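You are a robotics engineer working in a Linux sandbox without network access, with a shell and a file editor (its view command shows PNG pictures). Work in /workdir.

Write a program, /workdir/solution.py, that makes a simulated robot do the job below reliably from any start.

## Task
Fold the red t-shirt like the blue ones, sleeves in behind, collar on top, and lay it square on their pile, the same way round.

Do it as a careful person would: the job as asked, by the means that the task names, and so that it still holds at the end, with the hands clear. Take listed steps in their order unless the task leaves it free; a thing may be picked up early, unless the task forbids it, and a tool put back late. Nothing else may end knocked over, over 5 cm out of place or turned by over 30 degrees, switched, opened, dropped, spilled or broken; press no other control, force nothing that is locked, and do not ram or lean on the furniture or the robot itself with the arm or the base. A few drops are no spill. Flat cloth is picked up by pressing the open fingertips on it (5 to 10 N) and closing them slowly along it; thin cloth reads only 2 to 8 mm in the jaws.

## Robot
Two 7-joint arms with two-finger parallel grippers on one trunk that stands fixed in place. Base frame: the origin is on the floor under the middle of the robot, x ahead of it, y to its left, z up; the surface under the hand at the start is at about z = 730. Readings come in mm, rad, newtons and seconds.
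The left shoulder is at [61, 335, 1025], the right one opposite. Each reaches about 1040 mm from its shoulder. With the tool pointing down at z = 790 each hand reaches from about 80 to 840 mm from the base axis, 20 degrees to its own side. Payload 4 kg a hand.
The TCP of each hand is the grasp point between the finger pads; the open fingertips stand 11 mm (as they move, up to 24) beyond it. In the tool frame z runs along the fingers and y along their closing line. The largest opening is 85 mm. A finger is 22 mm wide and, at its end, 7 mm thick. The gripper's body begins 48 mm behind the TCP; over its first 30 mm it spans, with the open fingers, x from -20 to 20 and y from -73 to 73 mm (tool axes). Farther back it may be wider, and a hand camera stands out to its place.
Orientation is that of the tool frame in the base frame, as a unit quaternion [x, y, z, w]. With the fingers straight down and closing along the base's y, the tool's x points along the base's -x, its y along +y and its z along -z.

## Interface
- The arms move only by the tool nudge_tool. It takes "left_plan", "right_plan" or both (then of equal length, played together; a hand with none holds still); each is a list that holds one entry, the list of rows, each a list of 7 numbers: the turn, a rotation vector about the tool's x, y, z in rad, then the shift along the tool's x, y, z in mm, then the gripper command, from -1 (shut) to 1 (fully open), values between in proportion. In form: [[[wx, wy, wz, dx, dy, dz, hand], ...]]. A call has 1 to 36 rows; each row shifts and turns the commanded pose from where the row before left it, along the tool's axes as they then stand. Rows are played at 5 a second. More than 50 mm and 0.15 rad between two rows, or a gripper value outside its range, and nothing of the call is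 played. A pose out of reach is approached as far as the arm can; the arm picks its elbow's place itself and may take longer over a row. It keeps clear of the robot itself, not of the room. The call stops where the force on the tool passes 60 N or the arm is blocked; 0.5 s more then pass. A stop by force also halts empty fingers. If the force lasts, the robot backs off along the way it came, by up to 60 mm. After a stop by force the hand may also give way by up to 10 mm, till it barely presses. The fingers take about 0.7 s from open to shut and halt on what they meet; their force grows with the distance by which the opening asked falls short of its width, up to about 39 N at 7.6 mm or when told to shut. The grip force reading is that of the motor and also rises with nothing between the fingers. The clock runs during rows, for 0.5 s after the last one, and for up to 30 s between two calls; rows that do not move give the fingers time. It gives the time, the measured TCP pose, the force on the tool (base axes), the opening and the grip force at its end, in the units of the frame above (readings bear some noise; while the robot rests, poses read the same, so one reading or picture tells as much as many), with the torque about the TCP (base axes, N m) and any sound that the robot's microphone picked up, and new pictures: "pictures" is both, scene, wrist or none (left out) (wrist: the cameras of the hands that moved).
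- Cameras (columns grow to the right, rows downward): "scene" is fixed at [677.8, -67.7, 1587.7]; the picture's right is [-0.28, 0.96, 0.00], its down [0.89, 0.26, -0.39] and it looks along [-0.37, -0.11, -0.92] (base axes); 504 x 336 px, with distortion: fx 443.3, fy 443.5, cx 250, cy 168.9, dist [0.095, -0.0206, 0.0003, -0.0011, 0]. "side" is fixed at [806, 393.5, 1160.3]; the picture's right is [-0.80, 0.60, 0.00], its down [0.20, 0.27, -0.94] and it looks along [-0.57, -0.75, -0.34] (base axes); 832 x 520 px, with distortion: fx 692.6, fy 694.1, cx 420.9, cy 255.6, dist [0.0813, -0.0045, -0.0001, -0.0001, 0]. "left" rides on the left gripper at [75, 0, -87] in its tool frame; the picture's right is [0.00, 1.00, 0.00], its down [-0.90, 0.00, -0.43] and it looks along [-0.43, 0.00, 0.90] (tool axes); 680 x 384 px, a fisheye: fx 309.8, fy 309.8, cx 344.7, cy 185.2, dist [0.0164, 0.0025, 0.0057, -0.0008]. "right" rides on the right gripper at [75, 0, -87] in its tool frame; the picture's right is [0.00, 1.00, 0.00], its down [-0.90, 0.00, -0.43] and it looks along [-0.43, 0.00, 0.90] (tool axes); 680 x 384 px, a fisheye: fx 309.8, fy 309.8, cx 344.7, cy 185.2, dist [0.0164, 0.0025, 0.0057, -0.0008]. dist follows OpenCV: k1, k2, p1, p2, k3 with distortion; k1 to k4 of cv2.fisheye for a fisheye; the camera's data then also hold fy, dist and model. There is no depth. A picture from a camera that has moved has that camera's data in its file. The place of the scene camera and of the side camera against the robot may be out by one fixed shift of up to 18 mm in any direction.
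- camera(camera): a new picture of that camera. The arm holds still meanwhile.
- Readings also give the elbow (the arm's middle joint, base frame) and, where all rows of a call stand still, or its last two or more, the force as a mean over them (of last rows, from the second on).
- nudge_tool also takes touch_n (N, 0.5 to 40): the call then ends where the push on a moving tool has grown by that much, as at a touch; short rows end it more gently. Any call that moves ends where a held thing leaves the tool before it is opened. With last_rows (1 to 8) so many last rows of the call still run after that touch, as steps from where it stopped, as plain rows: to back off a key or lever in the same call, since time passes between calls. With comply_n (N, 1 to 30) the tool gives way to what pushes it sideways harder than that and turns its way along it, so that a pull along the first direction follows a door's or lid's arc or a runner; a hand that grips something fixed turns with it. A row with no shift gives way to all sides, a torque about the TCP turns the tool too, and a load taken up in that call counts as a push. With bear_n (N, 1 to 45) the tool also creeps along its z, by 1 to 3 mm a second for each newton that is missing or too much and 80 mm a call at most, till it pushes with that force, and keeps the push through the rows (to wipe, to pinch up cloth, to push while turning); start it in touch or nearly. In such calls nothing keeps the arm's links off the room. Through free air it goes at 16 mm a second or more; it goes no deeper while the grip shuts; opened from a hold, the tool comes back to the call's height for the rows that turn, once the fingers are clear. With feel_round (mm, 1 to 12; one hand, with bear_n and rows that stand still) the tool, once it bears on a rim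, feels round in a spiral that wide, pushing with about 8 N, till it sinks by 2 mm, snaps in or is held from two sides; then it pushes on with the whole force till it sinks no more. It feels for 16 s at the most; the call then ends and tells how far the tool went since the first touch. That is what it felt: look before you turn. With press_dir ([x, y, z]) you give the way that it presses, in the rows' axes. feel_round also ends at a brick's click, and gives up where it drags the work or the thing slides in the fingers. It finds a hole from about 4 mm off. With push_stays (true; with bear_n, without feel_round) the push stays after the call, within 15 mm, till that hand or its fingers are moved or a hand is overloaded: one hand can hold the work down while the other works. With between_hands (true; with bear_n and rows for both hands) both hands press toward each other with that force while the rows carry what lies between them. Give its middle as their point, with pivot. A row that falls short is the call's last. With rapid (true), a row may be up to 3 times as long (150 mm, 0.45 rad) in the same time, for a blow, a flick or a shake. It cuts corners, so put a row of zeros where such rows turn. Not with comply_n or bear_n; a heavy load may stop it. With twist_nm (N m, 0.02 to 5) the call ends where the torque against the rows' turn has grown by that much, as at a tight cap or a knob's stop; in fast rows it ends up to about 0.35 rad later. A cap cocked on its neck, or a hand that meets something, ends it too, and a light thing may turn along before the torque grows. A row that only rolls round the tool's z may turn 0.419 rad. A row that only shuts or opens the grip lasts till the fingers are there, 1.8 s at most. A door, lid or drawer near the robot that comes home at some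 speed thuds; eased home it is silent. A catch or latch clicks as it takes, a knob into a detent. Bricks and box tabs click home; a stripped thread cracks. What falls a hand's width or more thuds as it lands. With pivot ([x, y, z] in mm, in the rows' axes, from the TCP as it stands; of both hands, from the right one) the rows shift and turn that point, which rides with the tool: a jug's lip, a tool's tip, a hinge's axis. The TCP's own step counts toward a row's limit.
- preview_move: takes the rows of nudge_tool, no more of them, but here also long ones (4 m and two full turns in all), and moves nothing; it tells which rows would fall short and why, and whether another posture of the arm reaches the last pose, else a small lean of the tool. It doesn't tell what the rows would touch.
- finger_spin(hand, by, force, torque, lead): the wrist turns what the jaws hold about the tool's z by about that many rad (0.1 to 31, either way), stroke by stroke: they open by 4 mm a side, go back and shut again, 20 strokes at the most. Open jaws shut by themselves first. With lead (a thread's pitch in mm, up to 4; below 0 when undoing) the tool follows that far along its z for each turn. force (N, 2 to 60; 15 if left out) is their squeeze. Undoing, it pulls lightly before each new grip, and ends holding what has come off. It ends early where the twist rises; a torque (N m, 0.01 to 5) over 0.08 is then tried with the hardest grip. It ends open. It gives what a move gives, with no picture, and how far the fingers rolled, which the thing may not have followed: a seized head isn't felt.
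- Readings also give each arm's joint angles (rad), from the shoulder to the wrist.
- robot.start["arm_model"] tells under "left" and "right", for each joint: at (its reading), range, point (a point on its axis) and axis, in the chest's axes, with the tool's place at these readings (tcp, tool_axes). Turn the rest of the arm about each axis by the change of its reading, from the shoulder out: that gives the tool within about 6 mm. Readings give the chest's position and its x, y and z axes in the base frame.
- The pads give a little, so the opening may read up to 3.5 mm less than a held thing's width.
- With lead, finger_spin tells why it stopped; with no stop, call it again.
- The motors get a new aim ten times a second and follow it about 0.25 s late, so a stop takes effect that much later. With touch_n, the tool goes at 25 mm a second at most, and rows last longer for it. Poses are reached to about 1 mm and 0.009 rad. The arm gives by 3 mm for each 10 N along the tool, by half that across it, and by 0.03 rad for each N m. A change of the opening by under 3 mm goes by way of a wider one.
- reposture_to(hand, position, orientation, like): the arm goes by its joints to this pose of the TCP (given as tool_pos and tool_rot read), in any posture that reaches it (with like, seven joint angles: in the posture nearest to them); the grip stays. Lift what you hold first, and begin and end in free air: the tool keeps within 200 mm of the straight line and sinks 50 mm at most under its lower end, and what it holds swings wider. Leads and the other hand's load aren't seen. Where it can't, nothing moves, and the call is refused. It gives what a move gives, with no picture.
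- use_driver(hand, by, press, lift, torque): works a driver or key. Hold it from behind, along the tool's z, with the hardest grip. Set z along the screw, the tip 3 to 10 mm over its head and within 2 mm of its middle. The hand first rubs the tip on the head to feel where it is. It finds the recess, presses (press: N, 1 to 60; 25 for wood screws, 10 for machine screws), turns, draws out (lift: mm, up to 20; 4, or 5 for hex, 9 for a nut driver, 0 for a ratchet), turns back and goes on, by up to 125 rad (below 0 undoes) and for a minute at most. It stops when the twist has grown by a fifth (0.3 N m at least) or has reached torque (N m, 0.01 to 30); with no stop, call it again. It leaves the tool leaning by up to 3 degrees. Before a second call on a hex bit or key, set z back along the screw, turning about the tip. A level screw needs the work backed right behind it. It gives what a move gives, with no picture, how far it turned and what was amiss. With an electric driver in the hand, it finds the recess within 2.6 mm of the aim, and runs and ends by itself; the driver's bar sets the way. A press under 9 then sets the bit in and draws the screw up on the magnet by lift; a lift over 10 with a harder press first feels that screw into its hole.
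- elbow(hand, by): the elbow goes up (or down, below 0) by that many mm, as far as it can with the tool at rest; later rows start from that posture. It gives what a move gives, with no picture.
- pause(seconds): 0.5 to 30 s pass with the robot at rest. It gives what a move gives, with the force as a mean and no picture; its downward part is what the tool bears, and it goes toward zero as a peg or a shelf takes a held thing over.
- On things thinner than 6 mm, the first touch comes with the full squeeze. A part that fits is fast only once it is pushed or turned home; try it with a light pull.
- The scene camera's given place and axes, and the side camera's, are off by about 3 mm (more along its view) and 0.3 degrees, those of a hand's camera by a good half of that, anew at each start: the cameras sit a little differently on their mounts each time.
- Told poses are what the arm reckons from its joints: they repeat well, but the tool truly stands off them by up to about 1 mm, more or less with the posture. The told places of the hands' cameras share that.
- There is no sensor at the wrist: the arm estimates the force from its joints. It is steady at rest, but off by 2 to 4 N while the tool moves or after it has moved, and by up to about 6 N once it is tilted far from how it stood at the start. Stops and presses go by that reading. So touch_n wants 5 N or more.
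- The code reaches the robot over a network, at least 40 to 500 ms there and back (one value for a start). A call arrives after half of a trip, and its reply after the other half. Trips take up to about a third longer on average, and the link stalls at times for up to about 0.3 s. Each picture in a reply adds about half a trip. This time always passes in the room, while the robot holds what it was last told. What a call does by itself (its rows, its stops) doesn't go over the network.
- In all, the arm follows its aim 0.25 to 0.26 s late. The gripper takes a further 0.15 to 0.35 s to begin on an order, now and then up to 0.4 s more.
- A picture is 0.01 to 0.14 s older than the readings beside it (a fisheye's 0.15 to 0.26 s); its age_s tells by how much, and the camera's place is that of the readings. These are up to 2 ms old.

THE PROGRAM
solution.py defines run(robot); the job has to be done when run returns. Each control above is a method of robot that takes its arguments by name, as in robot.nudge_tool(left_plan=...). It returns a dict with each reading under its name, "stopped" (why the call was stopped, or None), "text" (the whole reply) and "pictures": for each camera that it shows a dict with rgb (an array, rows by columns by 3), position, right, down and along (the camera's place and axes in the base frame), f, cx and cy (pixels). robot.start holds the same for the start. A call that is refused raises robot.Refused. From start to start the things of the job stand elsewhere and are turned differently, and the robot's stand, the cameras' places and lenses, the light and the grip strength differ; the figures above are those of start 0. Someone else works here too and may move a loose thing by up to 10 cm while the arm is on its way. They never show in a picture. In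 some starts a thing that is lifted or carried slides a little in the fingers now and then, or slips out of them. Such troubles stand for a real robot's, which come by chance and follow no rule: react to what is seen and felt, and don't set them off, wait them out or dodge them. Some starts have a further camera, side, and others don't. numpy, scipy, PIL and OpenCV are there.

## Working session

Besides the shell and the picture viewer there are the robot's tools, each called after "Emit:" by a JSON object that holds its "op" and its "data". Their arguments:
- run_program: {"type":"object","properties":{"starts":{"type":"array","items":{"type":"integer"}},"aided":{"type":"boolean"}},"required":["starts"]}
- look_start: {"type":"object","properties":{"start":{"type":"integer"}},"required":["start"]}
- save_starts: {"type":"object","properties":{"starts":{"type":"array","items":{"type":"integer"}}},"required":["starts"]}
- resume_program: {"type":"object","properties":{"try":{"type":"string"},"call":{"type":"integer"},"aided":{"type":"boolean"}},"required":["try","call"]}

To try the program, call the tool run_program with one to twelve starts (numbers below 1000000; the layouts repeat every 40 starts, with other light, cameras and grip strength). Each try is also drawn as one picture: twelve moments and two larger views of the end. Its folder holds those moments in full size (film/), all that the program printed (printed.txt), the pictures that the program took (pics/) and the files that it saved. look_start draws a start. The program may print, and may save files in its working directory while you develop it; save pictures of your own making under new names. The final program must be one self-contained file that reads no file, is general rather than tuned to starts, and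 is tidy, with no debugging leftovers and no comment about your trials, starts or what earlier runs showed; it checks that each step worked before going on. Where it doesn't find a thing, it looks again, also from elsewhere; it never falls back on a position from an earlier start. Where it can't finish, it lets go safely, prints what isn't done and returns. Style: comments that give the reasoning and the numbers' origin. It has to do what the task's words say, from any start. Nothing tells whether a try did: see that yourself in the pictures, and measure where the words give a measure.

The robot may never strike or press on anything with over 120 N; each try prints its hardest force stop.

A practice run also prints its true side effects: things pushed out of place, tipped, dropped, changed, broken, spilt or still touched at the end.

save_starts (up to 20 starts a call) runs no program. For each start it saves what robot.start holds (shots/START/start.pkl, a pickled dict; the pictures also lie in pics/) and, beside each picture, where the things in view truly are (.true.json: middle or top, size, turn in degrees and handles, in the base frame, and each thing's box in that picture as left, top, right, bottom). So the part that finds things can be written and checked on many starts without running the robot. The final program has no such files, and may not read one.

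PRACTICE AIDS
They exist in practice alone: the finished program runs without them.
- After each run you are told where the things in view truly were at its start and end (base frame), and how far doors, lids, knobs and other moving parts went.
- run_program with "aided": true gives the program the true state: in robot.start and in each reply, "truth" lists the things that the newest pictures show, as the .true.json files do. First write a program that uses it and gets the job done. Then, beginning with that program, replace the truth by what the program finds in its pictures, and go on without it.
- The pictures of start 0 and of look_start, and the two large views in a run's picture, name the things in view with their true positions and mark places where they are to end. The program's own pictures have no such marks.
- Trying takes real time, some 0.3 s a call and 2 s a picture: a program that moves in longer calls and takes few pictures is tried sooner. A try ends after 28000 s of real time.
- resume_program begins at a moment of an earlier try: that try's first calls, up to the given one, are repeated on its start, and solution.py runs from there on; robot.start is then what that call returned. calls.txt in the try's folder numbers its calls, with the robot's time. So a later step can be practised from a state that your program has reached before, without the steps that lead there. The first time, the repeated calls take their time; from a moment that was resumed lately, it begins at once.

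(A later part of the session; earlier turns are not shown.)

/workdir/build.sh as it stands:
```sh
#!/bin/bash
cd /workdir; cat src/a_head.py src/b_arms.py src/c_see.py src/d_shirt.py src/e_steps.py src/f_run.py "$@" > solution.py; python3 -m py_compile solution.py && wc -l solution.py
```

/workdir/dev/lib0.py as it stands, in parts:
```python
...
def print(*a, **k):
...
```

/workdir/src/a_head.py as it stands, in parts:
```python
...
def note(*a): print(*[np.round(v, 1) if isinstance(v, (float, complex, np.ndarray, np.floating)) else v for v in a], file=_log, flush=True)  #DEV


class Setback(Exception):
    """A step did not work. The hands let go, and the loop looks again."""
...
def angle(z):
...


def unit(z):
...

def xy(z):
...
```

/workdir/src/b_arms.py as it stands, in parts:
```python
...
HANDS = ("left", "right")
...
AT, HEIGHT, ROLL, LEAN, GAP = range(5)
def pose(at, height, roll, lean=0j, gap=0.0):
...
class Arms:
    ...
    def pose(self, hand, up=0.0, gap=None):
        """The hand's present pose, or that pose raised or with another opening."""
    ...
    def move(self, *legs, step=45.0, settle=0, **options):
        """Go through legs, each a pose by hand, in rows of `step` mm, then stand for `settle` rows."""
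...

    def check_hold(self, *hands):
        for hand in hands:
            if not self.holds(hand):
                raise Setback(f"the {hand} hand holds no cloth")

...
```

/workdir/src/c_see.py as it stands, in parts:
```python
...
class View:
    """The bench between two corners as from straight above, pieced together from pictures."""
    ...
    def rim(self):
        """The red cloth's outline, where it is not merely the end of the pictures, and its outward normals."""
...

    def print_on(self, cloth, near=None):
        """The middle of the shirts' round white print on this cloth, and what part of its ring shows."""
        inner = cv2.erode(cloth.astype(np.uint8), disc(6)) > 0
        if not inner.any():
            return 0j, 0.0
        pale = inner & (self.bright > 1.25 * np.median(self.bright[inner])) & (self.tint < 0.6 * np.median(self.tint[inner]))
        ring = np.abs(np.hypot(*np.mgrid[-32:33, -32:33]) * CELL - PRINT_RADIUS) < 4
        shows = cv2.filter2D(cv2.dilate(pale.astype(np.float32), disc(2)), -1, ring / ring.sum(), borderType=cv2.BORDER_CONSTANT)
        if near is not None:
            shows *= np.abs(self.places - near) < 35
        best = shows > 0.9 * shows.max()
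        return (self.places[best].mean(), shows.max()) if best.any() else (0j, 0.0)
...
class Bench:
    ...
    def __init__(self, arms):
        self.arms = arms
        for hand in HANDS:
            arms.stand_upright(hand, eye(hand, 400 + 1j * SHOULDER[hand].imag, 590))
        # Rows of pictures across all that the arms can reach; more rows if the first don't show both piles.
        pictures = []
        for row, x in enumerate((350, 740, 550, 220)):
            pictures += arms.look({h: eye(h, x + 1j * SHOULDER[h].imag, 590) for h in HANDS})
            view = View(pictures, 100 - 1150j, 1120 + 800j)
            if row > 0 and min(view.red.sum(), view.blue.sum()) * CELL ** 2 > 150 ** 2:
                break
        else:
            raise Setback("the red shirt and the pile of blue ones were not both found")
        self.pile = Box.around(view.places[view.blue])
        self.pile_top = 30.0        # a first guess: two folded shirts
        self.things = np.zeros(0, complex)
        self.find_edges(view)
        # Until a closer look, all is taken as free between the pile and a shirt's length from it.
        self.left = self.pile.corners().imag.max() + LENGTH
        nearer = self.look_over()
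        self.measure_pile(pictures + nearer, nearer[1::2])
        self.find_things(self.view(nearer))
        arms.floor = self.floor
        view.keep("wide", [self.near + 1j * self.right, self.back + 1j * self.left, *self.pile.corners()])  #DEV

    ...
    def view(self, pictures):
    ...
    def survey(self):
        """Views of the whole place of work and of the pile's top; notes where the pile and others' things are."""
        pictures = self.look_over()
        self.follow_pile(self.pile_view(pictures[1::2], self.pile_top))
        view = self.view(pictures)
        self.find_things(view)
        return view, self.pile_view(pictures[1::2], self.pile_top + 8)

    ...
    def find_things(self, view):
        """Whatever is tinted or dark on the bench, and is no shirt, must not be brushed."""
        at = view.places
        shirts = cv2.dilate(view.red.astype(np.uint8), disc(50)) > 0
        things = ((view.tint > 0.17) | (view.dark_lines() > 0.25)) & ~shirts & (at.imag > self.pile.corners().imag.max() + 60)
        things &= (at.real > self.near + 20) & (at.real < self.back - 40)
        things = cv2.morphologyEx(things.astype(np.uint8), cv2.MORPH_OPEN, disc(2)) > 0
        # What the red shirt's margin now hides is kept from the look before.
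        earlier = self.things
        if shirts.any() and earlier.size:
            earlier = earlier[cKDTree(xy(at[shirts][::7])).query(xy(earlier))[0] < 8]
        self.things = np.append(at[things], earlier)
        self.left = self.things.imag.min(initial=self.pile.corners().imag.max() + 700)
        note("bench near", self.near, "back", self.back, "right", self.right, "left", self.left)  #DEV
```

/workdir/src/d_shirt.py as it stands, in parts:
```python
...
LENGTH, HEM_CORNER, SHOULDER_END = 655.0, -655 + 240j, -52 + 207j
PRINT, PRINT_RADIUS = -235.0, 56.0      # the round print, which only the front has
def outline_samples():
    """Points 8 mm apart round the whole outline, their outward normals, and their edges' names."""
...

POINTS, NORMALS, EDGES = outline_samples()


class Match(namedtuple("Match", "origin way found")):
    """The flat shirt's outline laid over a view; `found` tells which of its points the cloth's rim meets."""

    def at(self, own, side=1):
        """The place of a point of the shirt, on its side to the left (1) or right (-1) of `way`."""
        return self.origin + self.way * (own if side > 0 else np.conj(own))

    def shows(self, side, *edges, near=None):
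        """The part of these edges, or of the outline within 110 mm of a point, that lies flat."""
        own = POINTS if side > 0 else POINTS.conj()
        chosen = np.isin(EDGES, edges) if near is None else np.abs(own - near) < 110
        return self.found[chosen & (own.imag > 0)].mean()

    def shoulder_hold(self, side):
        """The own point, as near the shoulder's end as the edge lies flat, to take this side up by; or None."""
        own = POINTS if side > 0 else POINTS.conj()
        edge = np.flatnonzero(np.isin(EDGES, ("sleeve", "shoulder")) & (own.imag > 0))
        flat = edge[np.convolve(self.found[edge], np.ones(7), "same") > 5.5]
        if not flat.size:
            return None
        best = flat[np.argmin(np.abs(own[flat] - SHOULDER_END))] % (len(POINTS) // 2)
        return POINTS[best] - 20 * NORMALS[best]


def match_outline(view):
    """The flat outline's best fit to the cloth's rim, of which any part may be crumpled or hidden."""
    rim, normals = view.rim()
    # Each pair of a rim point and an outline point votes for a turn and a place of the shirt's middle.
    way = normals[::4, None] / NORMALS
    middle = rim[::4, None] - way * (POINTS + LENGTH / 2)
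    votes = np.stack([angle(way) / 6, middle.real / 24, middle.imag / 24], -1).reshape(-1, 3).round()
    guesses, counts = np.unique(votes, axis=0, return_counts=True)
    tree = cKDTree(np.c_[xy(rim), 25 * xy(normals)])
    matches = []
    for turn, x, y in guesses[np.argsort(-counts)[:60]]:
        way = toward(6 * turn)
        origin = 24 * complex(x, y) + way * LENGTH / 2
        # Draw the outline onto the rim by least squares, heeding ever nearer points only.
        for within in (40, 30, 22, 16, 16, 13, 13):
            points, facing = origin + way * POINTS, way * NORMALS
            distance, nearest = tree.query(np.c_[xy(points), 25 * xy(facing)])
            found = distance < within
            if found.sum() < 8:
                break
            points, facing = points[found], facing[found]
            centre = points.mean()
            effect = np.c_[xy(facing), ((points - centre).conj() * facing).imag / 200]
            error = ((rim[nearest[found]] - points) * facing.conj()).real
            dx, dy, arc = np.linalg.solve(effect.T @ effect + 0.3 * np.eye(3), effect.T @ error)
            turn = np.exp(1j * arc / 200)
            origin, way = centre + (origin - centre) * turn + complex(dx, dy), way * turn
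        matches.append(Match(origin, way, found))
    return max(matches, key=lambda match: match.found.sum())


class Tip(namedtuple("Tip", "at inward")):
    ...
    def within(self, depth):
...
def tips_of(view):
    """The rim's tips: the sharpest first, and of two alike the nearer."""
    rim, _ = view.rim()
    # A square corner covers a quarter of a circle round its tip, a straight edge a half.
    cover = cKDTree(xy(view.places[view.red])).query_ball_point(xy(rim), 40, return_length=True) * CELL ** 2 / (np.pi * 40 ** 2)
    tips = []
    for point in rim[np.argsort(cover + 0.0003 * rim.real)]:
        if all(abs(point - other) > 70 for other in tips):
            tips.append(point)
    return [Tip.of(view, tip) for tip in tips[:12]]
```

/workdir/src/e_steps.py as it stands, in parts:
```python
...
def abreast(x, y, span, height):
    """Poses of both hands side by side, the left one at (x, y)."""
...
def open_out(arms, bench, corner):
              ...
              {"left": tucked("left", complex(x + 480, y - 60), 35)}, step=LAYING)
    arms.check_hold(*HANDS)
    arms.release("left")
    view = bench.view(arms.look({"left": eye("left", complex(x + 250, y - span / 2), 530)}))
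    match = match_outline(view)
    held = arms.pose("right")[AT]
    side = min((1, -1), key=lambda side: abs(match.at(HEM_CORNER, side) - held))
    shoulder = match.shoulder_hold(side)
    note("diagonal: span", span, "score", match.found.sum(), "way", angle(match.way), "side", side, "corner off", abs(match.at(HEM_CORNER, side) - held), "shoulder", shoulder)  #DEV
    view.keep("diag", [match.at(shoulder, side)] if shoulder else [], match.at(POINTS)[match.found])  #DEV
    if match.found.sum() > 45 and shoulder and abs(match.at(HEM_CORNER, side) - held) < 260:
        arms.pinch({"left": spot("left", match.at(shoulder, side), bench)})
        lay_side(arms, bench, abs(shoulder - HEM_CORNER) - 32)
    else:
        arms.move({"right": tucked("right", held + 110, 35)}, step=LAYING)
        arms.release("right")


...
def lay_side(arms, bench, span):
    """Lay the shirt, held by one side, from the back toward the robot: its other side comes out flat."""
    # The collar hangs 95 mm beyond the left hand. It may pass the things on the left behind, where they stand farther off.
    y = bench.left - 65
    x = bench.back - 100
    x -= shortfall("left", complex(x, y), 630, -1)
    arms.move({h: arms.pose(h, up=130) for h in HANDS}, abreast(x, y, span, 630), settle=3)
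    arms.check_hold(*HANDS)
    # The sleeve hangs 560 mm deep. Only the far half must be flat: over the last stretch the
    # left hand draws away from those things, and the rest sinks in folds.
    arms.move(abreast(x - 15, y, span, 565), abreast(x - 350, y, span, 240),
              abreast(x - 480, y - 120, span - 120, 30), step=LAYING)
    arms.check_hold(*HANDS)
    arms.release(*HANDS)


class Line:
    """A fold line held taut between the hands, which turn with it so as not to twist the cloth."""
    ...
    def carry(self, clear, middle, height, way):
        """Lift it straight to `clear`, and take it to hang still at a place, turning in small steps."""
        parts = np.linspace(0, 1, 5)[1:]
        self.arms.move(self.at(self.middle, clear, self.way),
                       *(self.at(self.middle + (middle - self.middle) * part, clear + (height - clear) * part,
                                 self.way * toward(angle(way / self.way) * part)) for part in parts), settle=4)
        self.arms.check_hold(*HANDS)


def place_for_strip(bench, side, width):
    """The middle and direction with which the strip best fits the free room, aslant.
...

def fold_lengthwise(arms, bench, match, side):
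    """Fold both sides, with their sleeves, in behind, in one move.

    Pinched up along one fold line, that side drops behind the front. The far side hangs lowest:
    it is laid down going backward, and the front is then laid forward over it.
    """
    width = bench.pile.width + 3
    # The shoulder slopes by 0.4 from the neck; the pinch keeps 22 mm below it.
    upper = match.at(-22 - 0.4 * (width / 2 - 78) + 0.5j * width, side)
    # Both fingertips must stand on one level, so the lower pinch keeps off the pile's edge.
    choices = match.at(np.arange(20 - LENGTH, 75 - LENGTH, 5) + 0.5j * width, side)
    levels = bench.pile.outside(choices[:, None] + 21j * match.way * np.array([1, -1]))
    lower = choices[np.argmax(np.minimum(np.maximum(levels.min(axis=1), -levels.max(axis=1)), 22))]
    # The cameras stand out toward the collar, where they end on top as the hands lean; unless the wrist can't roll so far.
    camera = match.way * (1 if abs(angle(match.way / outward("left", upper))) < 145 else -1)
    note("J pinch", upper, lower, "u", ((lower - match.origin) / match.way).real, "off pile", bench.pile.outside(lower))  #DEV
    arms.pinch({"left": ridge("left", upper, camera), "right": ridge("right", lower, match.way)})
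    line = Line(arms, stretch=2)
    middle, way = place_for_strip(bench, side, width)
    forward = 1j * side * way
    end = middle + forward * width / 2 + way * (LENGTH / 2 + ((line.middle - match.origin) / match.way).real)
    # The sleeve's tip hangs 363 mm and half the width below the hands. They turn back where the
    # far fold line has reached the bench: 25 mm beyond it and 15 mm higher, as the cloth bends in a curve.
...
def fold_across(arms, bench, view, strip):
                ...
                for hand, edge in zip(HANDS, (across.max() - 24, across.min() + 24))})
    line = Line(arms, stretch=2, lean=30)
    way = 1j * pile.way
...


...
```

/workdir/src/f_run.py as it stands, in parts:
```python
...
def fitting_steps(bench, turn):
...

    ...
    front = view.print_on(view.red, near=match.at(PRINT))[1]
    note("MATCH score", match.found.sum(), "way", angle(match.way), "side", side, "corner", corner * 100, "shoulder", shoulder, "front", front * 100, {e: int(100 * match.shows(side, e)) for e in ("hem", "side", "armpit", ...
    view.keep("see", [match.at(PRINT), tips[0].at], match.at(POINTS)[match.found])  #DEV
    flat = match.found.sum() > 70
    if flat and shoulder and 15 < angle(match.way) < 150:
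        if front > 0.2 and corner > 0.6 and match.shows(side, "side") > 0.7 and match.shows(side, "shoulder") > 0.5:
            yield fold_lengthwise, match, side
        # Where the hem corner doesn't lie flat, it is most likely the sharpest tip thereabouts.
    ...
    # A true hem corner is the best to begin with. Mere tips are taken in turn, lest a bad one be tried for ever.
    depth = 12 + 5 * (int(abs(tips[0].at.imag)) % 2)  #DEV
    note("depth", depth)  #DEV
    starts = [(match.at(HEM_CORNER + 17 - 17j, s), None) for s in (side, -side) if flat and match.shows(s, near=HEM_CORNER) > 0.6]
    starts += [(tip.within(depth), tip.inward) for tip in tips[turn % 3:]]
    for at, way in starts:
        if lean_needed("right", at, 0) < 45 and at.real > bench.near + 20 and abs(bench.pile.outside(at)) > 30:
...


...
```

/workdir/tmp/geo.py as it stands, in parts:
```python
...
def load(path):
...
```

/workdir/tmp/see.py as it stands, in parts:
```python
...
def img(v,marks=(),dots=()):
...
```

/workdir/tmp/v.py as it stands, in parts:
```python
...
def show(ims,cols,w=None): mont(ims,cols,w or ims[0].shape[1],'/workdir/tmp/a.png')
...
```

View /workdir/tmp/b.png

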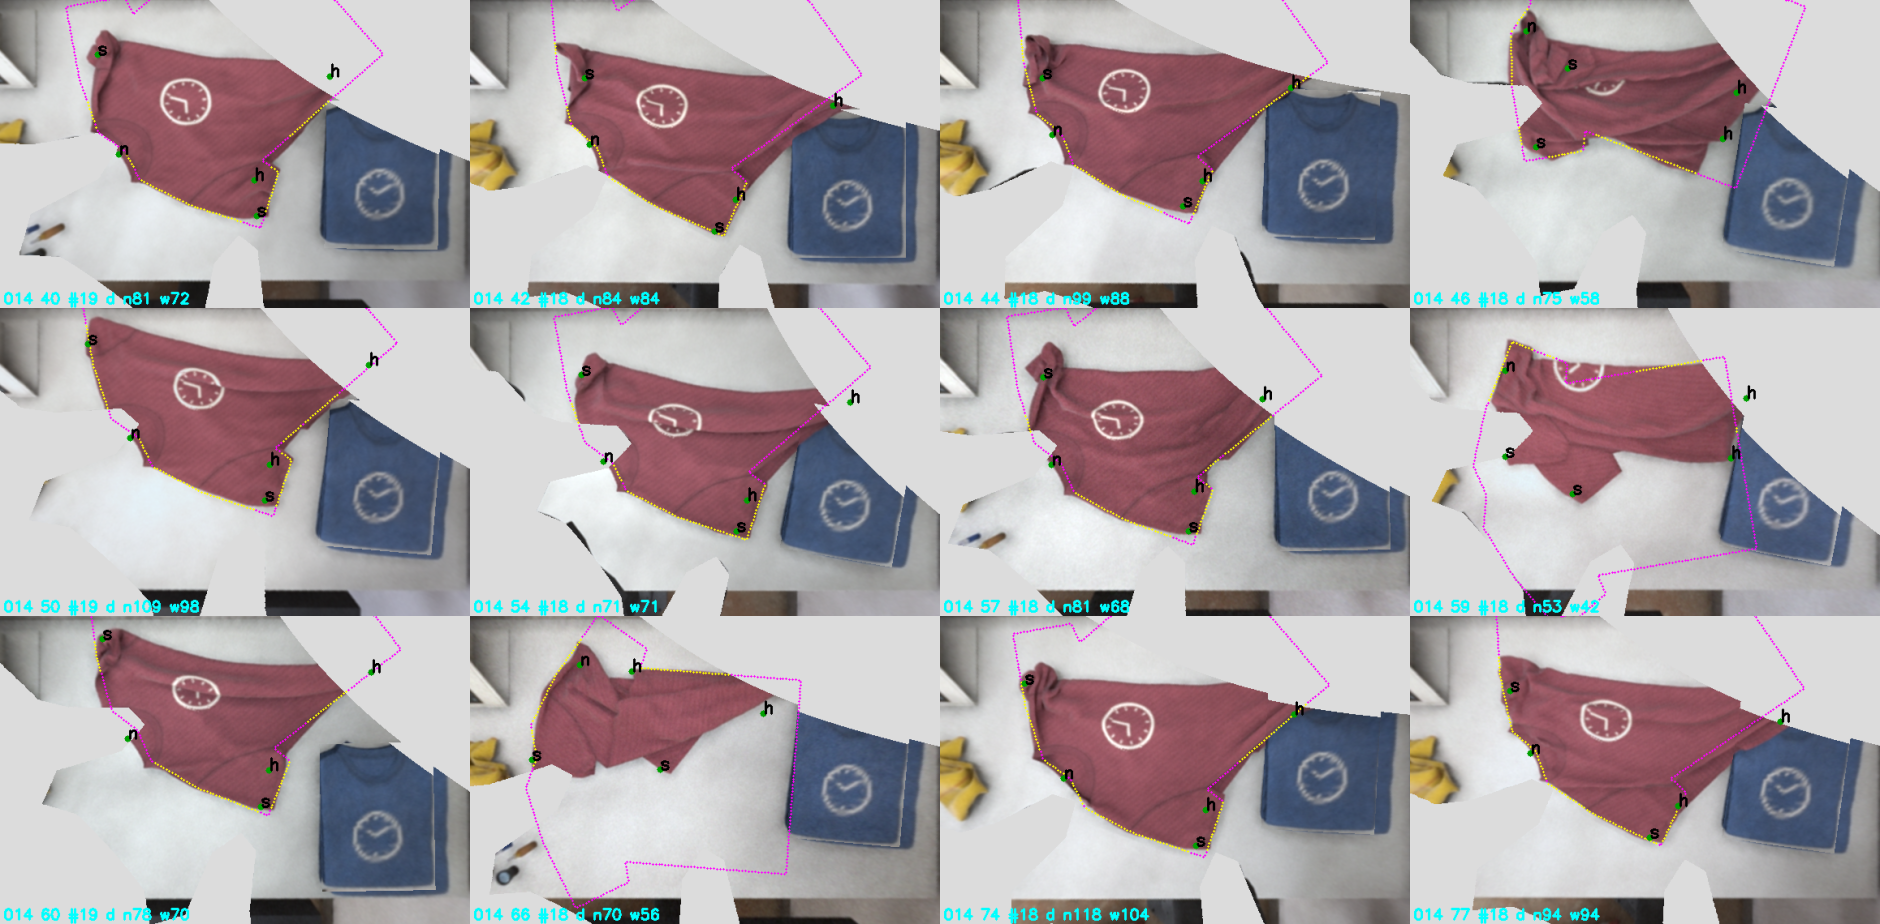

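View /workdir/tmp/a.png

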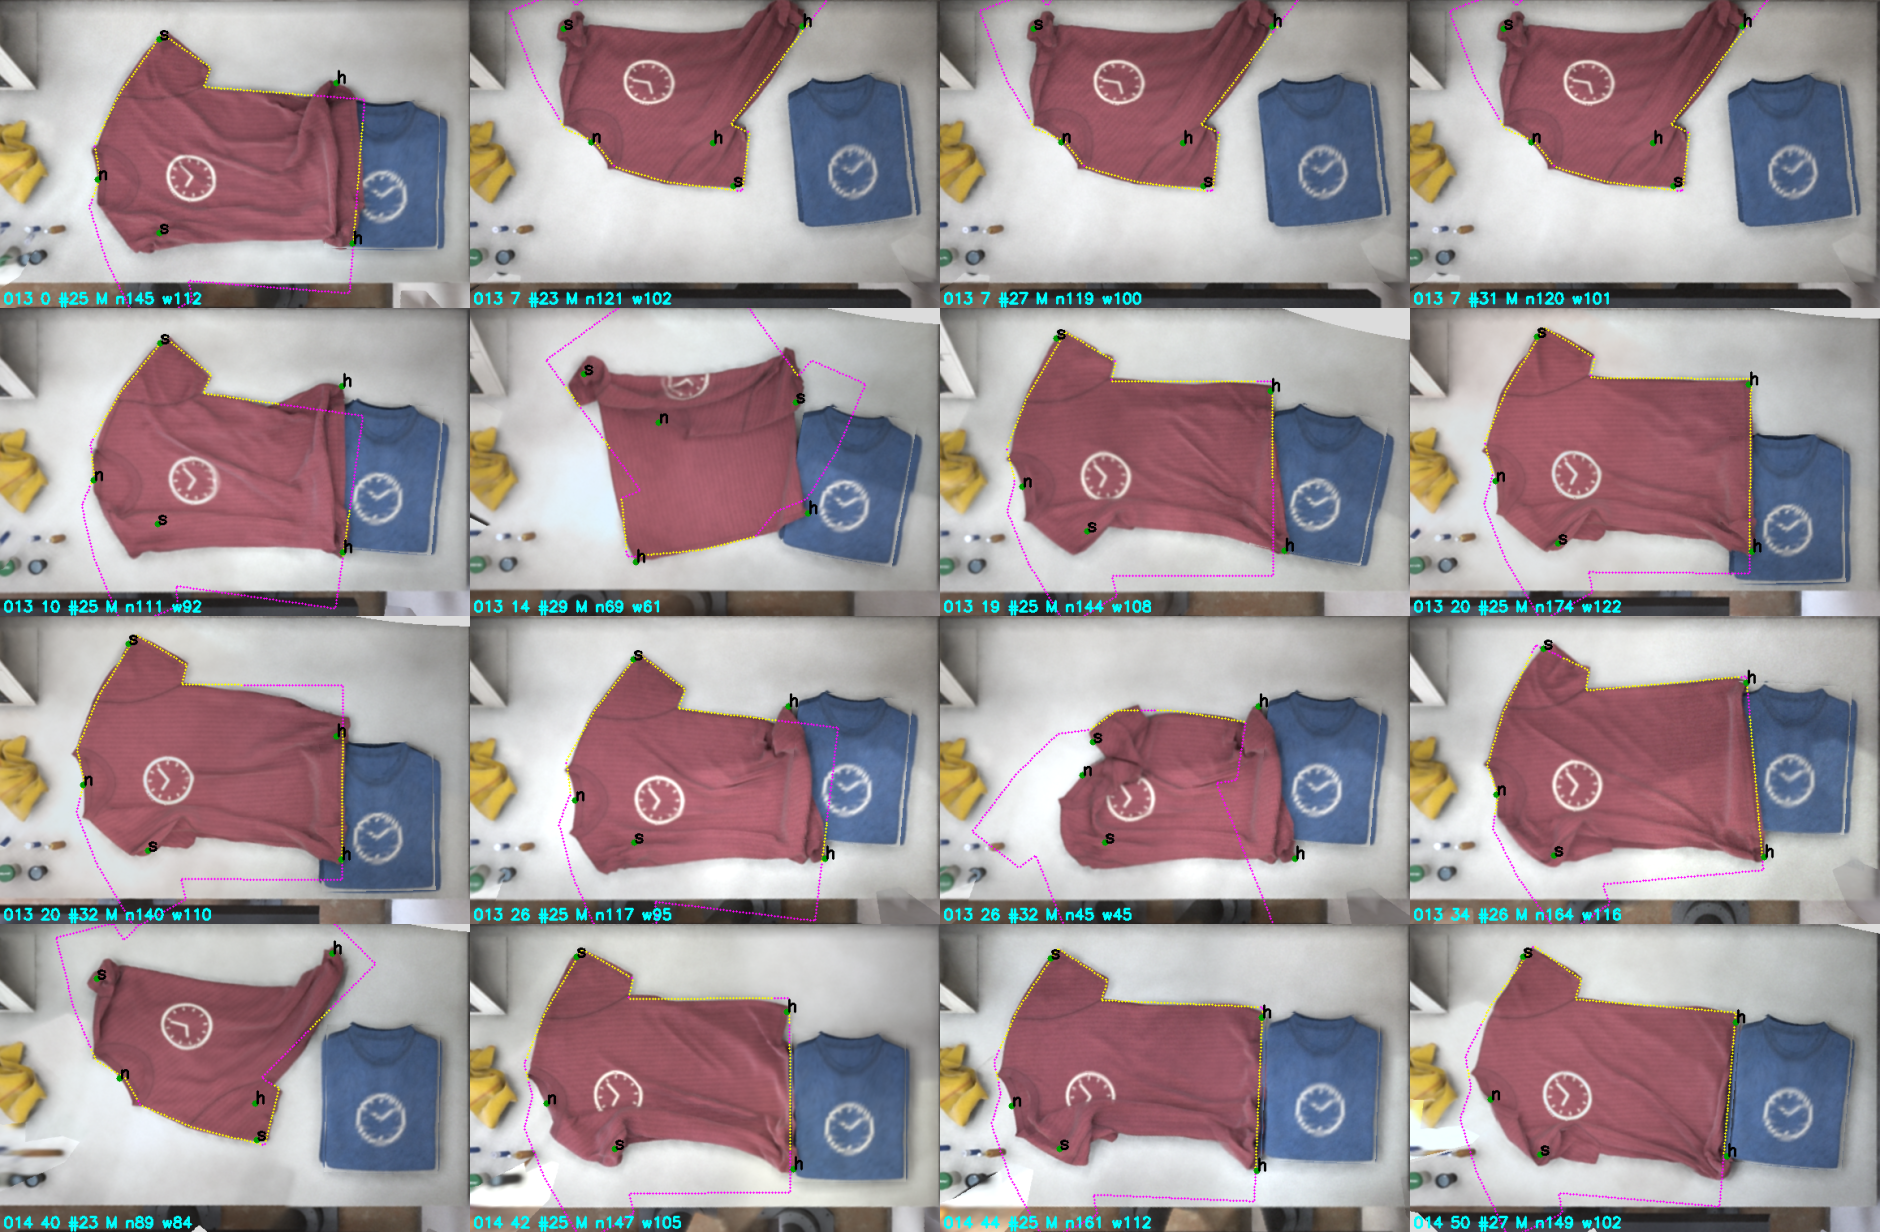

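```bash
cd /workdir && cp -r src tmp/src_014 && python3 - <<'EOF'
import re
def sub(f,a,b):
    s=open(f).read(); assert s.count(a)==1,(f,a,s.count(a)); open(f,'w').write(s.replace(a,b))
D='src/d_shirt.py'
sub(D,'''POINTS, NORMALS, EDGES = outline_samples()
''','''POINTS, NORMALS, EDGES = outline_samples()
WORTH = np.where(np.isin(EDGES, ("side", "hem")), 0.5, 1)       # any straight fold looks like these two
''')
sub(D,'''class Match(namedtuple("Match", "origin way found")):
    """The flat shirt's outline laid over a view; `found` tells which of its points the cloth's rim meets."""
''','''class Match(namedtuple("Match", "origin way gaps")):
    """The flat shirt's outline laid over a view, with the gap from each of its points to the cloth's rim."""

    @property
    def found(self):
        return self.gaps < 13

    @property
    def score(self):
        """One side lying flat from the neck to the hem scores about 85."""
        return WORTH @ self.found
''')
sub(D,'''        """The part of these edges, or of the outline within 110 mm of a point, that lies flat."""''',
'''        """The part of these edges, or of the outline within 110 mm of a point, that lies about flat."""''')
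sub(D,'''        return self.found[chosen & (own.imag > 0)].mean()''','''        return np.mean(self.gaps[chosen & (own.imag > 0)] < 26)''')
sub(D,'''np.argsort(-counts)[:60]''','''np.argsort(-counts)[:120]''')
sub(D,'''        matches.append(Match(origin, way, found))
    return max(matches, key=lambda match: match.found.sum())
''','''        matches.append(Match(origin, way, distance))

    # Crumpled cloth draws in, so little of it lies outside the true outline; and a print shows where that has it.
    cloth = view.places[view.red][::37]
    mark, shows = view.print_on(view.red)

    def merit(match):
        own = (cloth - match.origin) / match.way
        nearest = np.abs(own[:, None] - POINTS).argmin(axis=1)
        outside = np.mean(((own - POINTS[nearest]) / NORMALS[nearest]).real > 25)
        return match.score - 80 * outside + 25 * (shows > 0.4 and abs(match.at(PRINT) - mark) < 50)
    return max(matches, key=merit)
''')
sub(D,'0.0003 * rim.real','0.0007 * rim.real')
C='src/c_see.py'
sub(C,'''    def print_on(self''','''    def rim_along(self, at, way):
        """Where the red cloth ends, going from a place on it along `way`."""
        own = (self.rim()[0] - at) / way
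        ahead = own.real[(np.abs(own.imag) < 5) & (own.real > 0)]
        if not ahead.size:
            raise Setback("an edge of the shirt was not seen")
        return at + way * ahead.min()

    def print_on(self''')
sub(C,'''        view = self.view(pictures)
        self.find_things(view)
        return view, self.pile_view''','''        return self.view(pictures), self.pile_view''')
sub(C,'''        self.things = np.zeros(0, complex)
''','')
sub(C,'''        # What the red shirt's margin now hides is kept from the look before.
        earlier = self.things
        if shirts.any() and earlier.size:
            earlier = earlier[cKDTree(xy(at[shirts][::7])).query(xy(earlier))[0] < 8]
        self.things = np.append(at[things], earlier)
''','''        self.things = at[things]
''')
sub(C,'''notes where the pile and others' things are''','''notes where the pile now is''')
B='src/b_arms.py'
sub(B,'''    def check_hold(self''','''    def tighten(self):
        """Draw the hands apart, 5 mm at a time, till the cloth between them pulls; give their distance then."""
        poses = [self.pose(h) for h in HANDS]
        line, pulls = poses[0][AT] - poses[1][AT], []
        def spread_to(spread):  #DEV
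            self.move({h: p + pose(end * spread * unit(line), 0, 0) for h, p, end in zip(HANDS, poses, (0.5, -0.5))}, settle=3)  #DEV
        for spread in range(5, 70, 5):
            spread_to(spread)
            self.check_hold(*HANDS)
            force = np.subtract(self.reading["right_ft_force"], self.reading["left_ft_force"])
            pulls.append((complex(*force[:2]) / unit(line)).real / 2)
            note("   TIGHT", abs(line) + spread, round(pulls[-1], 2) * 10, [(k, np.round(complex(*v[:2]) / unit(line), 1), v[2]) for k, v in self.reading.items() if "force" in k and "grip" not in k and np.ndim(v)])  #DEV
            if pulls[-1] - min(pulls) > 4:
                break
        return abs(line) + spread

    def check_hold(self''')
E='src/e_steps.py'
sub(E,'''        self.arms.check_hold(*HANDS)


def place_for_strip''','''        self.span = self.arms.tighten()


def place_for_strip''')
sub(E,'def fold_lengthwise(arms, bench, match, side):','def fold_lengthwise(arms, bench, view, match, side):')
sub(E,'''    # The shoulder slopes by 0.4 from the neck; the pinch keeps 22 mm below it.
    upper = match.at(-22 - 0.4 * (width / 2 - 78) + 0.5j * width, side)
    # Both fingertips must stand on one level, so the lower pinch keeps off the pile's edge.
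    choices = match.at(np.arange(20 - LENGTH, 75 - LENGTH, 5) + 0.5j * width, side)
''','''    # The cloth may lie a little drawn in, so the pinches are measured from its edges as they lie.
    upper = view.rim_along(match.at(-120 + 0.5j * width, side), match.way) - 22 * match.way
    outward_way = 1j * side * match.way
    inside = view.rim_along(match.at(70 - LENGTH + 0.5j * width, side), outward_way) - outward_way * (HEM_CORNER.imag - width / 2)
    # Both fingertips must stand on one level, so the lower pinch keeps off the pile's edge.
    choices = view.rim_along(inside, -match.way) + match.way * np.arange(20, 75, 5)
''')
sub(E,'''    line = Line(arms, stretch=2)
    middle''','''    line = Line(arms, stretch=-10)
    middle''')
sub(E,'line = Line(arms, stretch=2, lean=30)','line = Line(arms, stretch=-10, lean=30)')
sub(E,'''    arms.move({h: arms.pose(h, up=130) for h in HANDS}, abreast(x, y, span, 630), settle=3)
    arms.check_hold(*HANDS)
''','''    arms.move({h: arms.pose(h, up=130) for h in HANDS}, abreast(x, y, span - 10, 650), settle=3)
    span = arms.tighten()
''')
sub(E,'complex(x, y), 630, -1)','complex(x, y), 650, -1)')
sub(E,'abreast(x - 480, y - 120, span - 120, 30)','abreast(x - 480, y - 90, span - 90, 30)')
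sub(E,'if match.found.sum() > 45 and shoulder and','if match.score > 60 and shoulder and')
sub(E,'"score", match.found.sum()','"score", match.score')
F='src/f_run.py'
sub(F,'flat = match.found.sum() > 70','flat = match.score > 65')
sub(F,'"MATCH score", match.found.sum()','"MATCH score", match.score')
sub(F,'yield fold_lengthwise, match, side','yield fold_lengthwise, view, match, side')
sub(F,'''    depth = 12 + 5 * (int(abs(tips[0].at.imag)) % 2)  #DEV
    note("depth", depth)  #DEV
    starts = [(match.at(HEM_CORNER + 17 - 17j, s), None) for s in (side, -side) if flat and match.shows(s, near=HEM_CORNER) > 0.6]
    starts += [(tip.within(depth), tip.inward) for tip in tips[turn % 3:]]
''','''    starts = [(match.at(HEM_CORNER + 17 - 17j, side), None)] * (flat and corner > 0.6 and match.shows(side, "side", "armpit", "cuff") > 0.7)
    starts += [(tip.within(12), tip.inward) for tip in tips[turn % 3:]]
''')
EOF
./build.sh; cat > tmp/m4.py <<'EOF'
exec(open('/workdir/tmp/see.py').read())
import pickle,time
S=pickle.load(open('/workdir/tmp/set.pkl','rb'))
ims=[]
for s in S:
    v=View.__new__(View); v.__dict__=s['view']; t=s['truth'][:,0]+1j*s['truth'][:,1]; n=int(s['call'][1:])
    if s['kind']=='M' and n<11:
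        tips=tips_of(v); print(s['d'],'first tip',[int(abs(tp.at-t[0])) for tp in tips[:3]])
    elif s['kind']=='M' and v.red.sum()*4>150000:
        t0=time.time(); m=match_outline(v); side = max((1, -1), key=lambda side: m.shows(side, "side", "sleeve", "shoulder"))
        front = v.print_on(v.red, near=m.at(PRINT))[1]
        print('   ',s['d'],s['call'],'score',m.score,'way %.0f'%angle(m.way),'front %.2f'%front,'corner %.2f'%m.shows(side,near=HEM_CORNER),{e:int(100*m.shows(side,e)) for e in('hem','side','sleeve','shoulder')},'J' if m.score>65 and front>.2 and m.shows(side,near=HEM_CORNER)>.6 and m.shows(side,'side')>.7 and m.shows(side,'shoulder')>.5 else '', '%.1fs'%(time.time()-t0))
EOF
python3 tmp/m4.py
```

```text
1048 solution.py
013_start0 first tip [6, 81, 99]
    013_start0 #25 score 112.0 way 86 front 0.99 corner 0.68 {'hem': 100, 'side': 82, 'sleeve': 100, 'shoulder': 100} J 0.4s
    013_start0 #33 score 74.5 way -151 front 0.00 corner 1.00 {'hem': 100, 'side': 100, 'sleeve': 47, 'shoulder': 100}  0.4s
013_start4 first tip [1, 82, 244]
    013_start4 #37 score 63.0 way 132 front 0.00 corner 0.00 {'hem': 0, 'side': 6, 'sleeve': 100, 'shoulder': 100}  0.3s
    013_start4 #54 score 92.5 way 94 front 0.00 corner 0.25 {'hem': 0, 'side': 86, 'sleeve': 100, 'shoulder': 100}  0.4s
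013_start6 first tip [5, 80, 102]
    013_start6 #34 score 61.5 way -109 front 0.00 corner 0.00 {'hem': 0, 'side': 32, 'sleeve': 100, 'shoulder': 100}  0.3s
013_start7 first tip [5, 82, 97]
    013_start7 #23 score 101.5 way 142 front 0.96 corner 0.21 {'hem': 0, 'side': 84, 'sleeve': 100, 'shoulder': 100}  0.4s
    013_start7 #27 score 100.5 way 142 front 0.97 corner 0.21 {'hem': 0, 'side': 84, 'sleeve': 100, 'shoulder': 100}  0.3s
    013_start7 #31 score 101.0 way 142 front 0.97 corner 0.21 {'hem': 0, 'side': 84, 'sleeve': 100, 'shoulder': 100}  0.4s
013_start8 first tip [2, 85, 96]
    013_start8 #45 score 73.5 way 94 front 0.00 corner 1.00 {'hem': 100, 'side': 100, 'sleeve': 0, 'shoulder': 0}  0.4s
013_start10 first tip [1, 83, 97]
    013_start10 #25 score 91.5 way 82 front 0.99 corner 0.00 {'hem': 46, 'side': 56, 'sleeve': 100, 'shoulder': 100}  0.4s
    013_start10 #56 score 106.5 way 91 front 0.64 corner 0.39 {'hem': 50, 'side': 76, 'sleeve': 100, 'shoulder': 100}  0.4s
013_start14 first tip [4, 80, 264]
    013_start14 #29 score 61.0 way -144 front 0.00 corner 0.21 {'hem': 0, 'side': 50, 'sleeve': 100, 'shoulder': 100}  0.4s
013_start17 first tip [4, 77, 97]
    013_start17 #22 score 85.5 way 97 front 0.00 corner 0.18 {'hem': 0, 'side': 82, 'sleeve': 100, 'shoulder': 100}  0.4s
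013_start19 first tip [7, 81, 96]
    013_start19 #25 score 107.5 way 90 front 0.98 corner 1.00 {'hem': 100, 'side': 100, 'sleeve': 100, 'shoulder': 100} J 0.4s
013_start20 first tip [6, 80, 236]
    013_start20 #25 score 122.5 way 90 front 1.00 corner 1.00 {'hem': 100, 'side': 100, 'sleeve': 100, 'shoulder': 100} J 0.4s
    013_start20 #32 score 109.0 way 90 front 1.00 corner 0.21 {'hem': 73, 'side': 56, 'sleeve': 100, 'shoulder': 100}  0.4s
013_start26 first tip [3, 80, 98]
    013_start26 #25 score 95.0 way 83 front 1.00 corner 0.14 {'hem': 13, 'side': 76, 'sleeve': 100, 'shoulder': 100}  0.4s
    013_start26 #32 score 45.0 way 22 front 0.70 corner 0.00 {'hem': 0, 'side': 0, 'sleeve': 100, 'shoulder': 100}  0.3s
    013_start26 #50 score 90.5 way 86 front 1.00 corner 0.14 {'hem': 50, 'side': 56, 'sleeve': 100, 'shoulder': 100}  0.4s
013_start34 first tip [5, 79, 240]
    013_start34 #26 score 116.0 way 95 front 1.00 corner 1.00 {'hem': 100, 'side': 100, 'sleeve': 100, 'shoulder': 100} J 0.4s
    013_start34 #53 score 48.5 way 50 front 0.11 corner 0.79 {'hem': 26, 'side': 100, 'sleeve': 100, 'shoulder': 5}  0.3s
014_start40 first tip [76, 4, 243]
    014_start40 #23 score 84.5 way 135 front 1.00 corner 0.00 {'hem': 0, 'side': 46, 'sleeve': 100, 'shoulder': 100}  0.4s
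    014_start40 #38 score 64.5 way 140 front 0.00 corner 0.00 {'hem': 0, 'side': 0, 'sleeve': 78, 'shoulder': 100}  0.4s
    014_start40 #52 score 94.0 way -142 front 1.00 corner 0.29 {'hem': 0, 'side': 88, 'sleeve': 100, 'shoulder': 100}  0.4s
014_start42 first tip [5, 76, 244]
    014_start42 #25 score 105.0 way 90 front 0.72 corner 1.00 {'hem': 100, 'side': 100, 'sleeve': 100, 'shoulder': 100} J 0.4s
    014_start42 #32 score 48.5 way 41 front 0.97 corner 0.11 {'hem': 63, 'side': 0, 'sleeve': 0, 'shoulder': 76}  0.4s
    014_start42 #47 score 68.0 way -86 front 0.05 corner 0.00 {'hem': 0, 'side': 24, 'sleeve': 100, 'shoulder': 100}  0.4s
014_start44 first tip [5, 80, 238]
    014_start44 #25 score 112.0 way 88 front 0.63 corner 1.00 {'hem': 100, 'side': 100, 'sleeve': 100, 'shoulder': 100} J 0.4s
    014_start44 #32 score 77.0 way 124 front 0.14 corner 0.00 {'hem': 0, 'side': 0, 'sleeve': 100, 'shoulder': 100}  0.3s
    014_start44 #54 score 68.0 way 87 front 0.00 corner 0.00 {'hem': 0, 'side': 16, 'sleeve': 100, 'shoulder': 100}  0.3s
014_start46 first tip [76, 8, 98]
    014_start46 #52 score 67.5 way 80 front 0.00 corner 0.25 {'hem': 0, 'side': 50, 'sleeve': 100, 'shoulder': 100}  0.3s
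014_start50 first tip [3, 82, 99]
    014_start50 #27 score 102.0 way 85 front 1.00 corner 1.00 {'hem': 100, 'side': 100, 'sleeve': 100, 'shoulder': 76} J 0.4s
    014_start50 #34 score 76.0 way 86 front 0.00 corner 0.46 {'hem': 0, 'side': 98, 'sleeve': 73, 'shoulder': 100}  0.4s
    014_start50 #41 score 68.0 way 97 front 0.00 corner 1.00 {'hem': 93, 'side': 94, 'sleeve': 56, 'shoulder': 100}  0.4s
014_start54 first tip [6, 80, 235]
    014_start54 #22 score 100.5 way 131 front 0.51 corner 0.64 {'hem': 16, 'side': 72, 'sleeve': 100, 'shoulder': 100} J 0.4s
    014_start54 #29 score 88.0 way 86 front 0.89 corner 1.00 {'hem': 100, 'side': 100, 'sleeve': 100, 'shoulder': 94} J 0.4s
    014_start54 #36 score 61.5 way 24 front 0.09 corner 0.00 {'hem': 0, 'side': 40, 'sleeve': 100, 'shoulder': 100}  0.3s
014_start57 first tip [6, 78, 90]
    014_start57 #26 score 67.5 way 36 front 0.00 corner 0.00 {'hem': 0, 'side': 26, 'sleeve': 100, 'shoulder': 100}  0.4s
014_start59 first tip [6, 78, 99]
    014_start59 #40 score 107.5 way -116 front 0.00 corner 0.00 {'hem': 0, 'side': 24, 'sleeve': 100, 'shoulder': 100}  0.4s
014_start60 first tip [3, 81, 236]
    014_start60 #26 score 102.0 way 87 front 1.00 corner 1.00 {'hem': 100, 'side': 100, 'sleeve': 100, 'shoulder': 88} J 0.4s
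    014_start60 #33 score 96.5 way 92 front 0.00 corner 1.00 {'hem': 63, 'side': 100, 'sleeve': 100, 'shoulder': 100}  0.4s
    014_start60 #40 score 58.5 way -113 front 0.00 corner 0.18 {'hem': 0, 'side': 48, 'sleeve': 100, 'shoulder': 100}  0.4s
    014_start60 #54 score 59.5 way 57 front 0.29 corner 0.39 {'hem': 0, 'side': 56, 'sleeve': 100, 'shoulder': 70}  0.4s
014_start66 first tip [2, 78, 239]
    014_start66 #39 score 77.0 way -144 front 0.00 corner 0.00 {'hem': 0, 'side': 40, 'sleeve': 100, 'shoulder': 100}  0.3s
    014_start66 #53 score 90.5 way -137 front 0.81 corner 0.11 {'hem': 20, 'side': 60, 'sleeve': 100, 'shoulder': 100}  0.4s
014_start74 first tip [78, 237, 5]
    014_start74 #25 score 100.0 way 87 front 0.75 corner 0.79 {'hem': 93, 'side': 92, 'sleeve': 100, 'shoulder': 100} J 0.4s
    014_start74 #32 score 97.5 way 87 front 0.00 corner 0.43 {'hem': 23, 'side': 96, 'sleeve': 91, 'shoulder': 100}  0.4s
    014_start74 #39 score 42.5 way 91 front 0.94 corner 0.86 {'hem': 86, 'side': 100, 'sleeve': 0, 'shoulder': 0}  0.4s
    014_start74 #56 score 75.0 way 89 front 0.26 corner 0.36 {'hem': 0, 'side': 92, 'sleeve': 100, 'shoulder': 88}  0.4s
014_start77 first tip [5, 79, 240]
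    014_start77 #25 score 84.0 way 94 front 0.89 corner 0.36 {'hem': 86, 'side': 44, 'sleeve': 100, 'shoulder': 100}  0.4s
    014_start77 #32 score 113.0 way 90 front 0.00 corner 1.00 {'hem': 100, 'side': 100, 'sleeve': 100, 'shoulder': 100}  0.4s
    014_start77 #39 score 70.0 way 26 front 0.00 corner 0.00 {'hem': 0, 'side': 32, 'sleeve': 100, 'shoulder': 100}  0.4s
    014_start77 #56 score 94.5 way 88 front 0.00 corner 1.00 {'hem': 100, 'side': 100, 'sleeve': 100, 'shoulder': 100}  0.4s
```

```bash
cd /workdir && cat > tmp/m5.py <<'EOF'
exec(open('/workdir/tmp/see.py').read())
import pickle,time
S=[s for s in pickle.load(open('/workdir/tmp/set.pkl','rb')) if s['kind']=='M' and int(s['call'][1:])<11]
pickle.dump(S,open('/workdir/tmp/first.pkl','wb'))
ims=[]
for s in S:
    v=View.__new__(View); v.__dict__=s['view']; v.colour=v.colour.astype('f4'); t=s['truth'][:,0]+1j*s['truth'][:,1]
    tips=tips_of(v)[:5]; c=v.places[v.red].mean()
    tr=cKDTree(xy(v.places[v.red]))
    cov=lambda z,r: tr.query_ball_point(xy(z),r,return_length=True)*4/(np.pi*r*r)
    print(s['d'],' | '.join(f"{'*' if abs(tp.at-t[0])<15 else ' '}{cov(tp.at,20):.2f} {cov(tp.at,40):.2f} {cov(tp.at,60):.2f} x{(tp.at-c).real:4.0f} y{(tp.at-c).imag:4.0f}" for tp in tips[:4]))
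    im=img(v,[tp.at for tp in tips]); hi=v.places[0,0]; r,k=int((hi.real-c.real)/2),int((hi.imag-c.imag)/2)
    px=lambda z:(int((hi.imag-z.imag)/2),int((hi.real-z.real)/2))
    for n,z in zip('01ssn',t): cv2.putText(im,n,px(z),0,0.35,(0,0,0),1)
    im=np.pad(im,((100,100),(100,100),(0,0)))[r:r+200,k:k+200]; im=cv2.resize(im,(400,400),interpolation=cv2.INTER_CUBIC); cv2.putText(im,s['d'],(4,390),0,0.6,(255,255,0),2); ims.append(im)
show(ims[12:],4)
EOF
python3 tmp/m5.py
```

```text
013_start0 *0.34 0.27 0.28 x -28 y-123 |  0.41 0.37 0.34 x-107 y -99 |  0.32 0.28 0.27 x  72 y-114 |  0.42 0.36 0.34 x -28 y 123
013_start4 *0.34 0.28 0.29 x -30 y-121 |  0.40 0.37 0.34 x-109 y -97 |  0.41 0.36 0.33 x -26 y 122 |  0.35 0.30 0.28 x  68 y-113
013_start6 *0.35 0.28 0.29 x -48 y-115 |  0.42 0.37 0.34 x-125 y -78 |  0.34 0.29 0.28 x  50 y-125 |  0.43 0.38 0.36 x -13 y 124
013_start7 *0.35 0.28 0.29 x -84 y -94 |  0.41 0.37 0.34 x-144 y -32 |  0.37 0.30 0.28 x   2 y-134 |  0.42 0.37 0.35 x  33 y 122
013_start8 *0.35 0.28 0.28 x -92 y -89 |  0.41 0.37 0.34 x-147 y -26 |  0.34 0.28 0.28 x  -4 y-133 |  0.50 0.48 0.46 x-119 y  40
013_start10 *0.36 0.28 0.30 x -40 y-116 |  0.40 0.37 0.34 x-119 y -83 |  0.35 0.29 0.27 x  56 y-120 |  0.40 0.34 0.30 x  16 y 143
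013_start14 *0.35 0.29 0.30 x   0 y-125 |  0.39 0.37 0.34 x -82 y-121 |  0.40 0.36 0.31 x -34 y 142 |  0.36 0.30 0.28 x  94 y -94
013_start17 *0.35 0.29 0.29 x -88 y -89 |  0.40 0.36 0.35 x-143 y -31 |  0.35 0.29 0.27 x  -2 y-133 |  0.43 0.36 0.35 x  39 y 119
013_start19 *0.34 0.28 0.29 x -67 y-110 |  0.40 0.37 0.34 x-136 y -61 |  0.35 0.29 0.28 x  27 y-133 |  0.39 0.34 0.30 x  39 y 139
013_start20 *0.34 0.27 0.28 x -22 y-125 |  0.39 0.37 0.34 x-102 y-106 |  0.42 0.37 0.36 x -39 y 118 |  0.36 0.30 0.28 x  76 y-110
013_start26 *0.33 0.27 0.29 x -37 y-119 |  0.41 0.37 0.35 x-113 y -89 |  0.35 0.29 0.27 x  61 y-120 |  0.42 0.37 0.33 x -18 y 128
013_start34 *0.33 0.27 0.29 x -13 y-127 |  0.39 0.36 0.34 x -93 y-114 |  0.44 0.37 0.35 x -45 y 117 |  0.35 0.30 0.28 x  83 y-103
014_start40  0.40 0.37 0.35 x-107 y-100 | *0.37 0.32 0.35 x -29 y-120 |  0.42 0.36 0.34 x -30 y 123 |  0.37 0.32 0.30 x  69 y-112
014_start42 *0.36 0.32 0.34 x -26 y-125 |  0.39 0.37 0.36 x-102 y-106 |  0.41 0.35 0.34 x -33 y 125 |  0.36 0.30 0.28 x  72 y-114
014_start44 *0.36 0.31 0.32 x -32 y-120 |  0.40 0.37 0.35 x-110 y -96 |  0.41 0.36 0.34 x -27 y 124 |  0.36 0.32 0.29 x  68 y-112
014_start46  0.41 0.38 0.36 x-125 y -80 | *0.38 0.34 0.35 x -52 y-117 |  0.35 0.29 0.28 x  44 y-123 |  0.42 0.36 0.34 x -10 y 124
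014_start50 *0.33 0.27 0.28 x -43 y-118 |  0.40 0.36 0.34 x-120 y -85 |  0.34 0.29 0.28 x  55 y-121 |  0.43 0.37 0.34 x -15 y 123
014_start54 *0.32 0.27 0.28 x   2 y-127 |  0.40 0.37 0.35 x -82 y-122 |  0.42 0.36 0.36 x -59 y 106 |  0.36 0.30 0.27 x  94 y -96
014_start57 *0.38 0.33 0.35 x -87 y -90 |  0.38 0.37 0.35 x-145 y -31 |  0.41 0.32 0.31 x  -7 y-127 |  0.41 0.36 0.34 x  41 y 124
014_start59 *0.34 0.31 0.32 x -66 y-110 |  0.40 0.37 0.35 x-135 y -63 |  0.34 0.28 0.27 x  28 y-132 |  0.42 0.36 0.35 x   7 y 125
014_start60 *0.33 0.28 0.29 x -21 y-124 |  0.42 0.36 0.34 x-103 y-107 |  0.41 0.36 0.35 x -39 y 114 |  0.35 0.31 0.28 x  73 y-111
014_start66 *0.36 0.30 0.31 x -37 y-117 |  0.40 0.37 0.35 x-113 y -89 |  0.41 0.36 0.34 x -20 y 124 |  0.36 0.31 0.29 x  61 y-118
014_start74  0.41 0.38 0.36 x -96 y-113 |  0.41 0.36 0.35 x -46 y 117 | *0.36 0.34 0.35 x -16 y-125 |  0.36 0.32 0.30 x  80 y-105
014_start77 *0.36 0.32 0.35 x  -9 y-124 |  0.41 0.37 0.35 x -93 y-110 |  0.41 0.36 0.34 x -48 y 117 |  0.35 0.32 0.30 x  85 y-101
```

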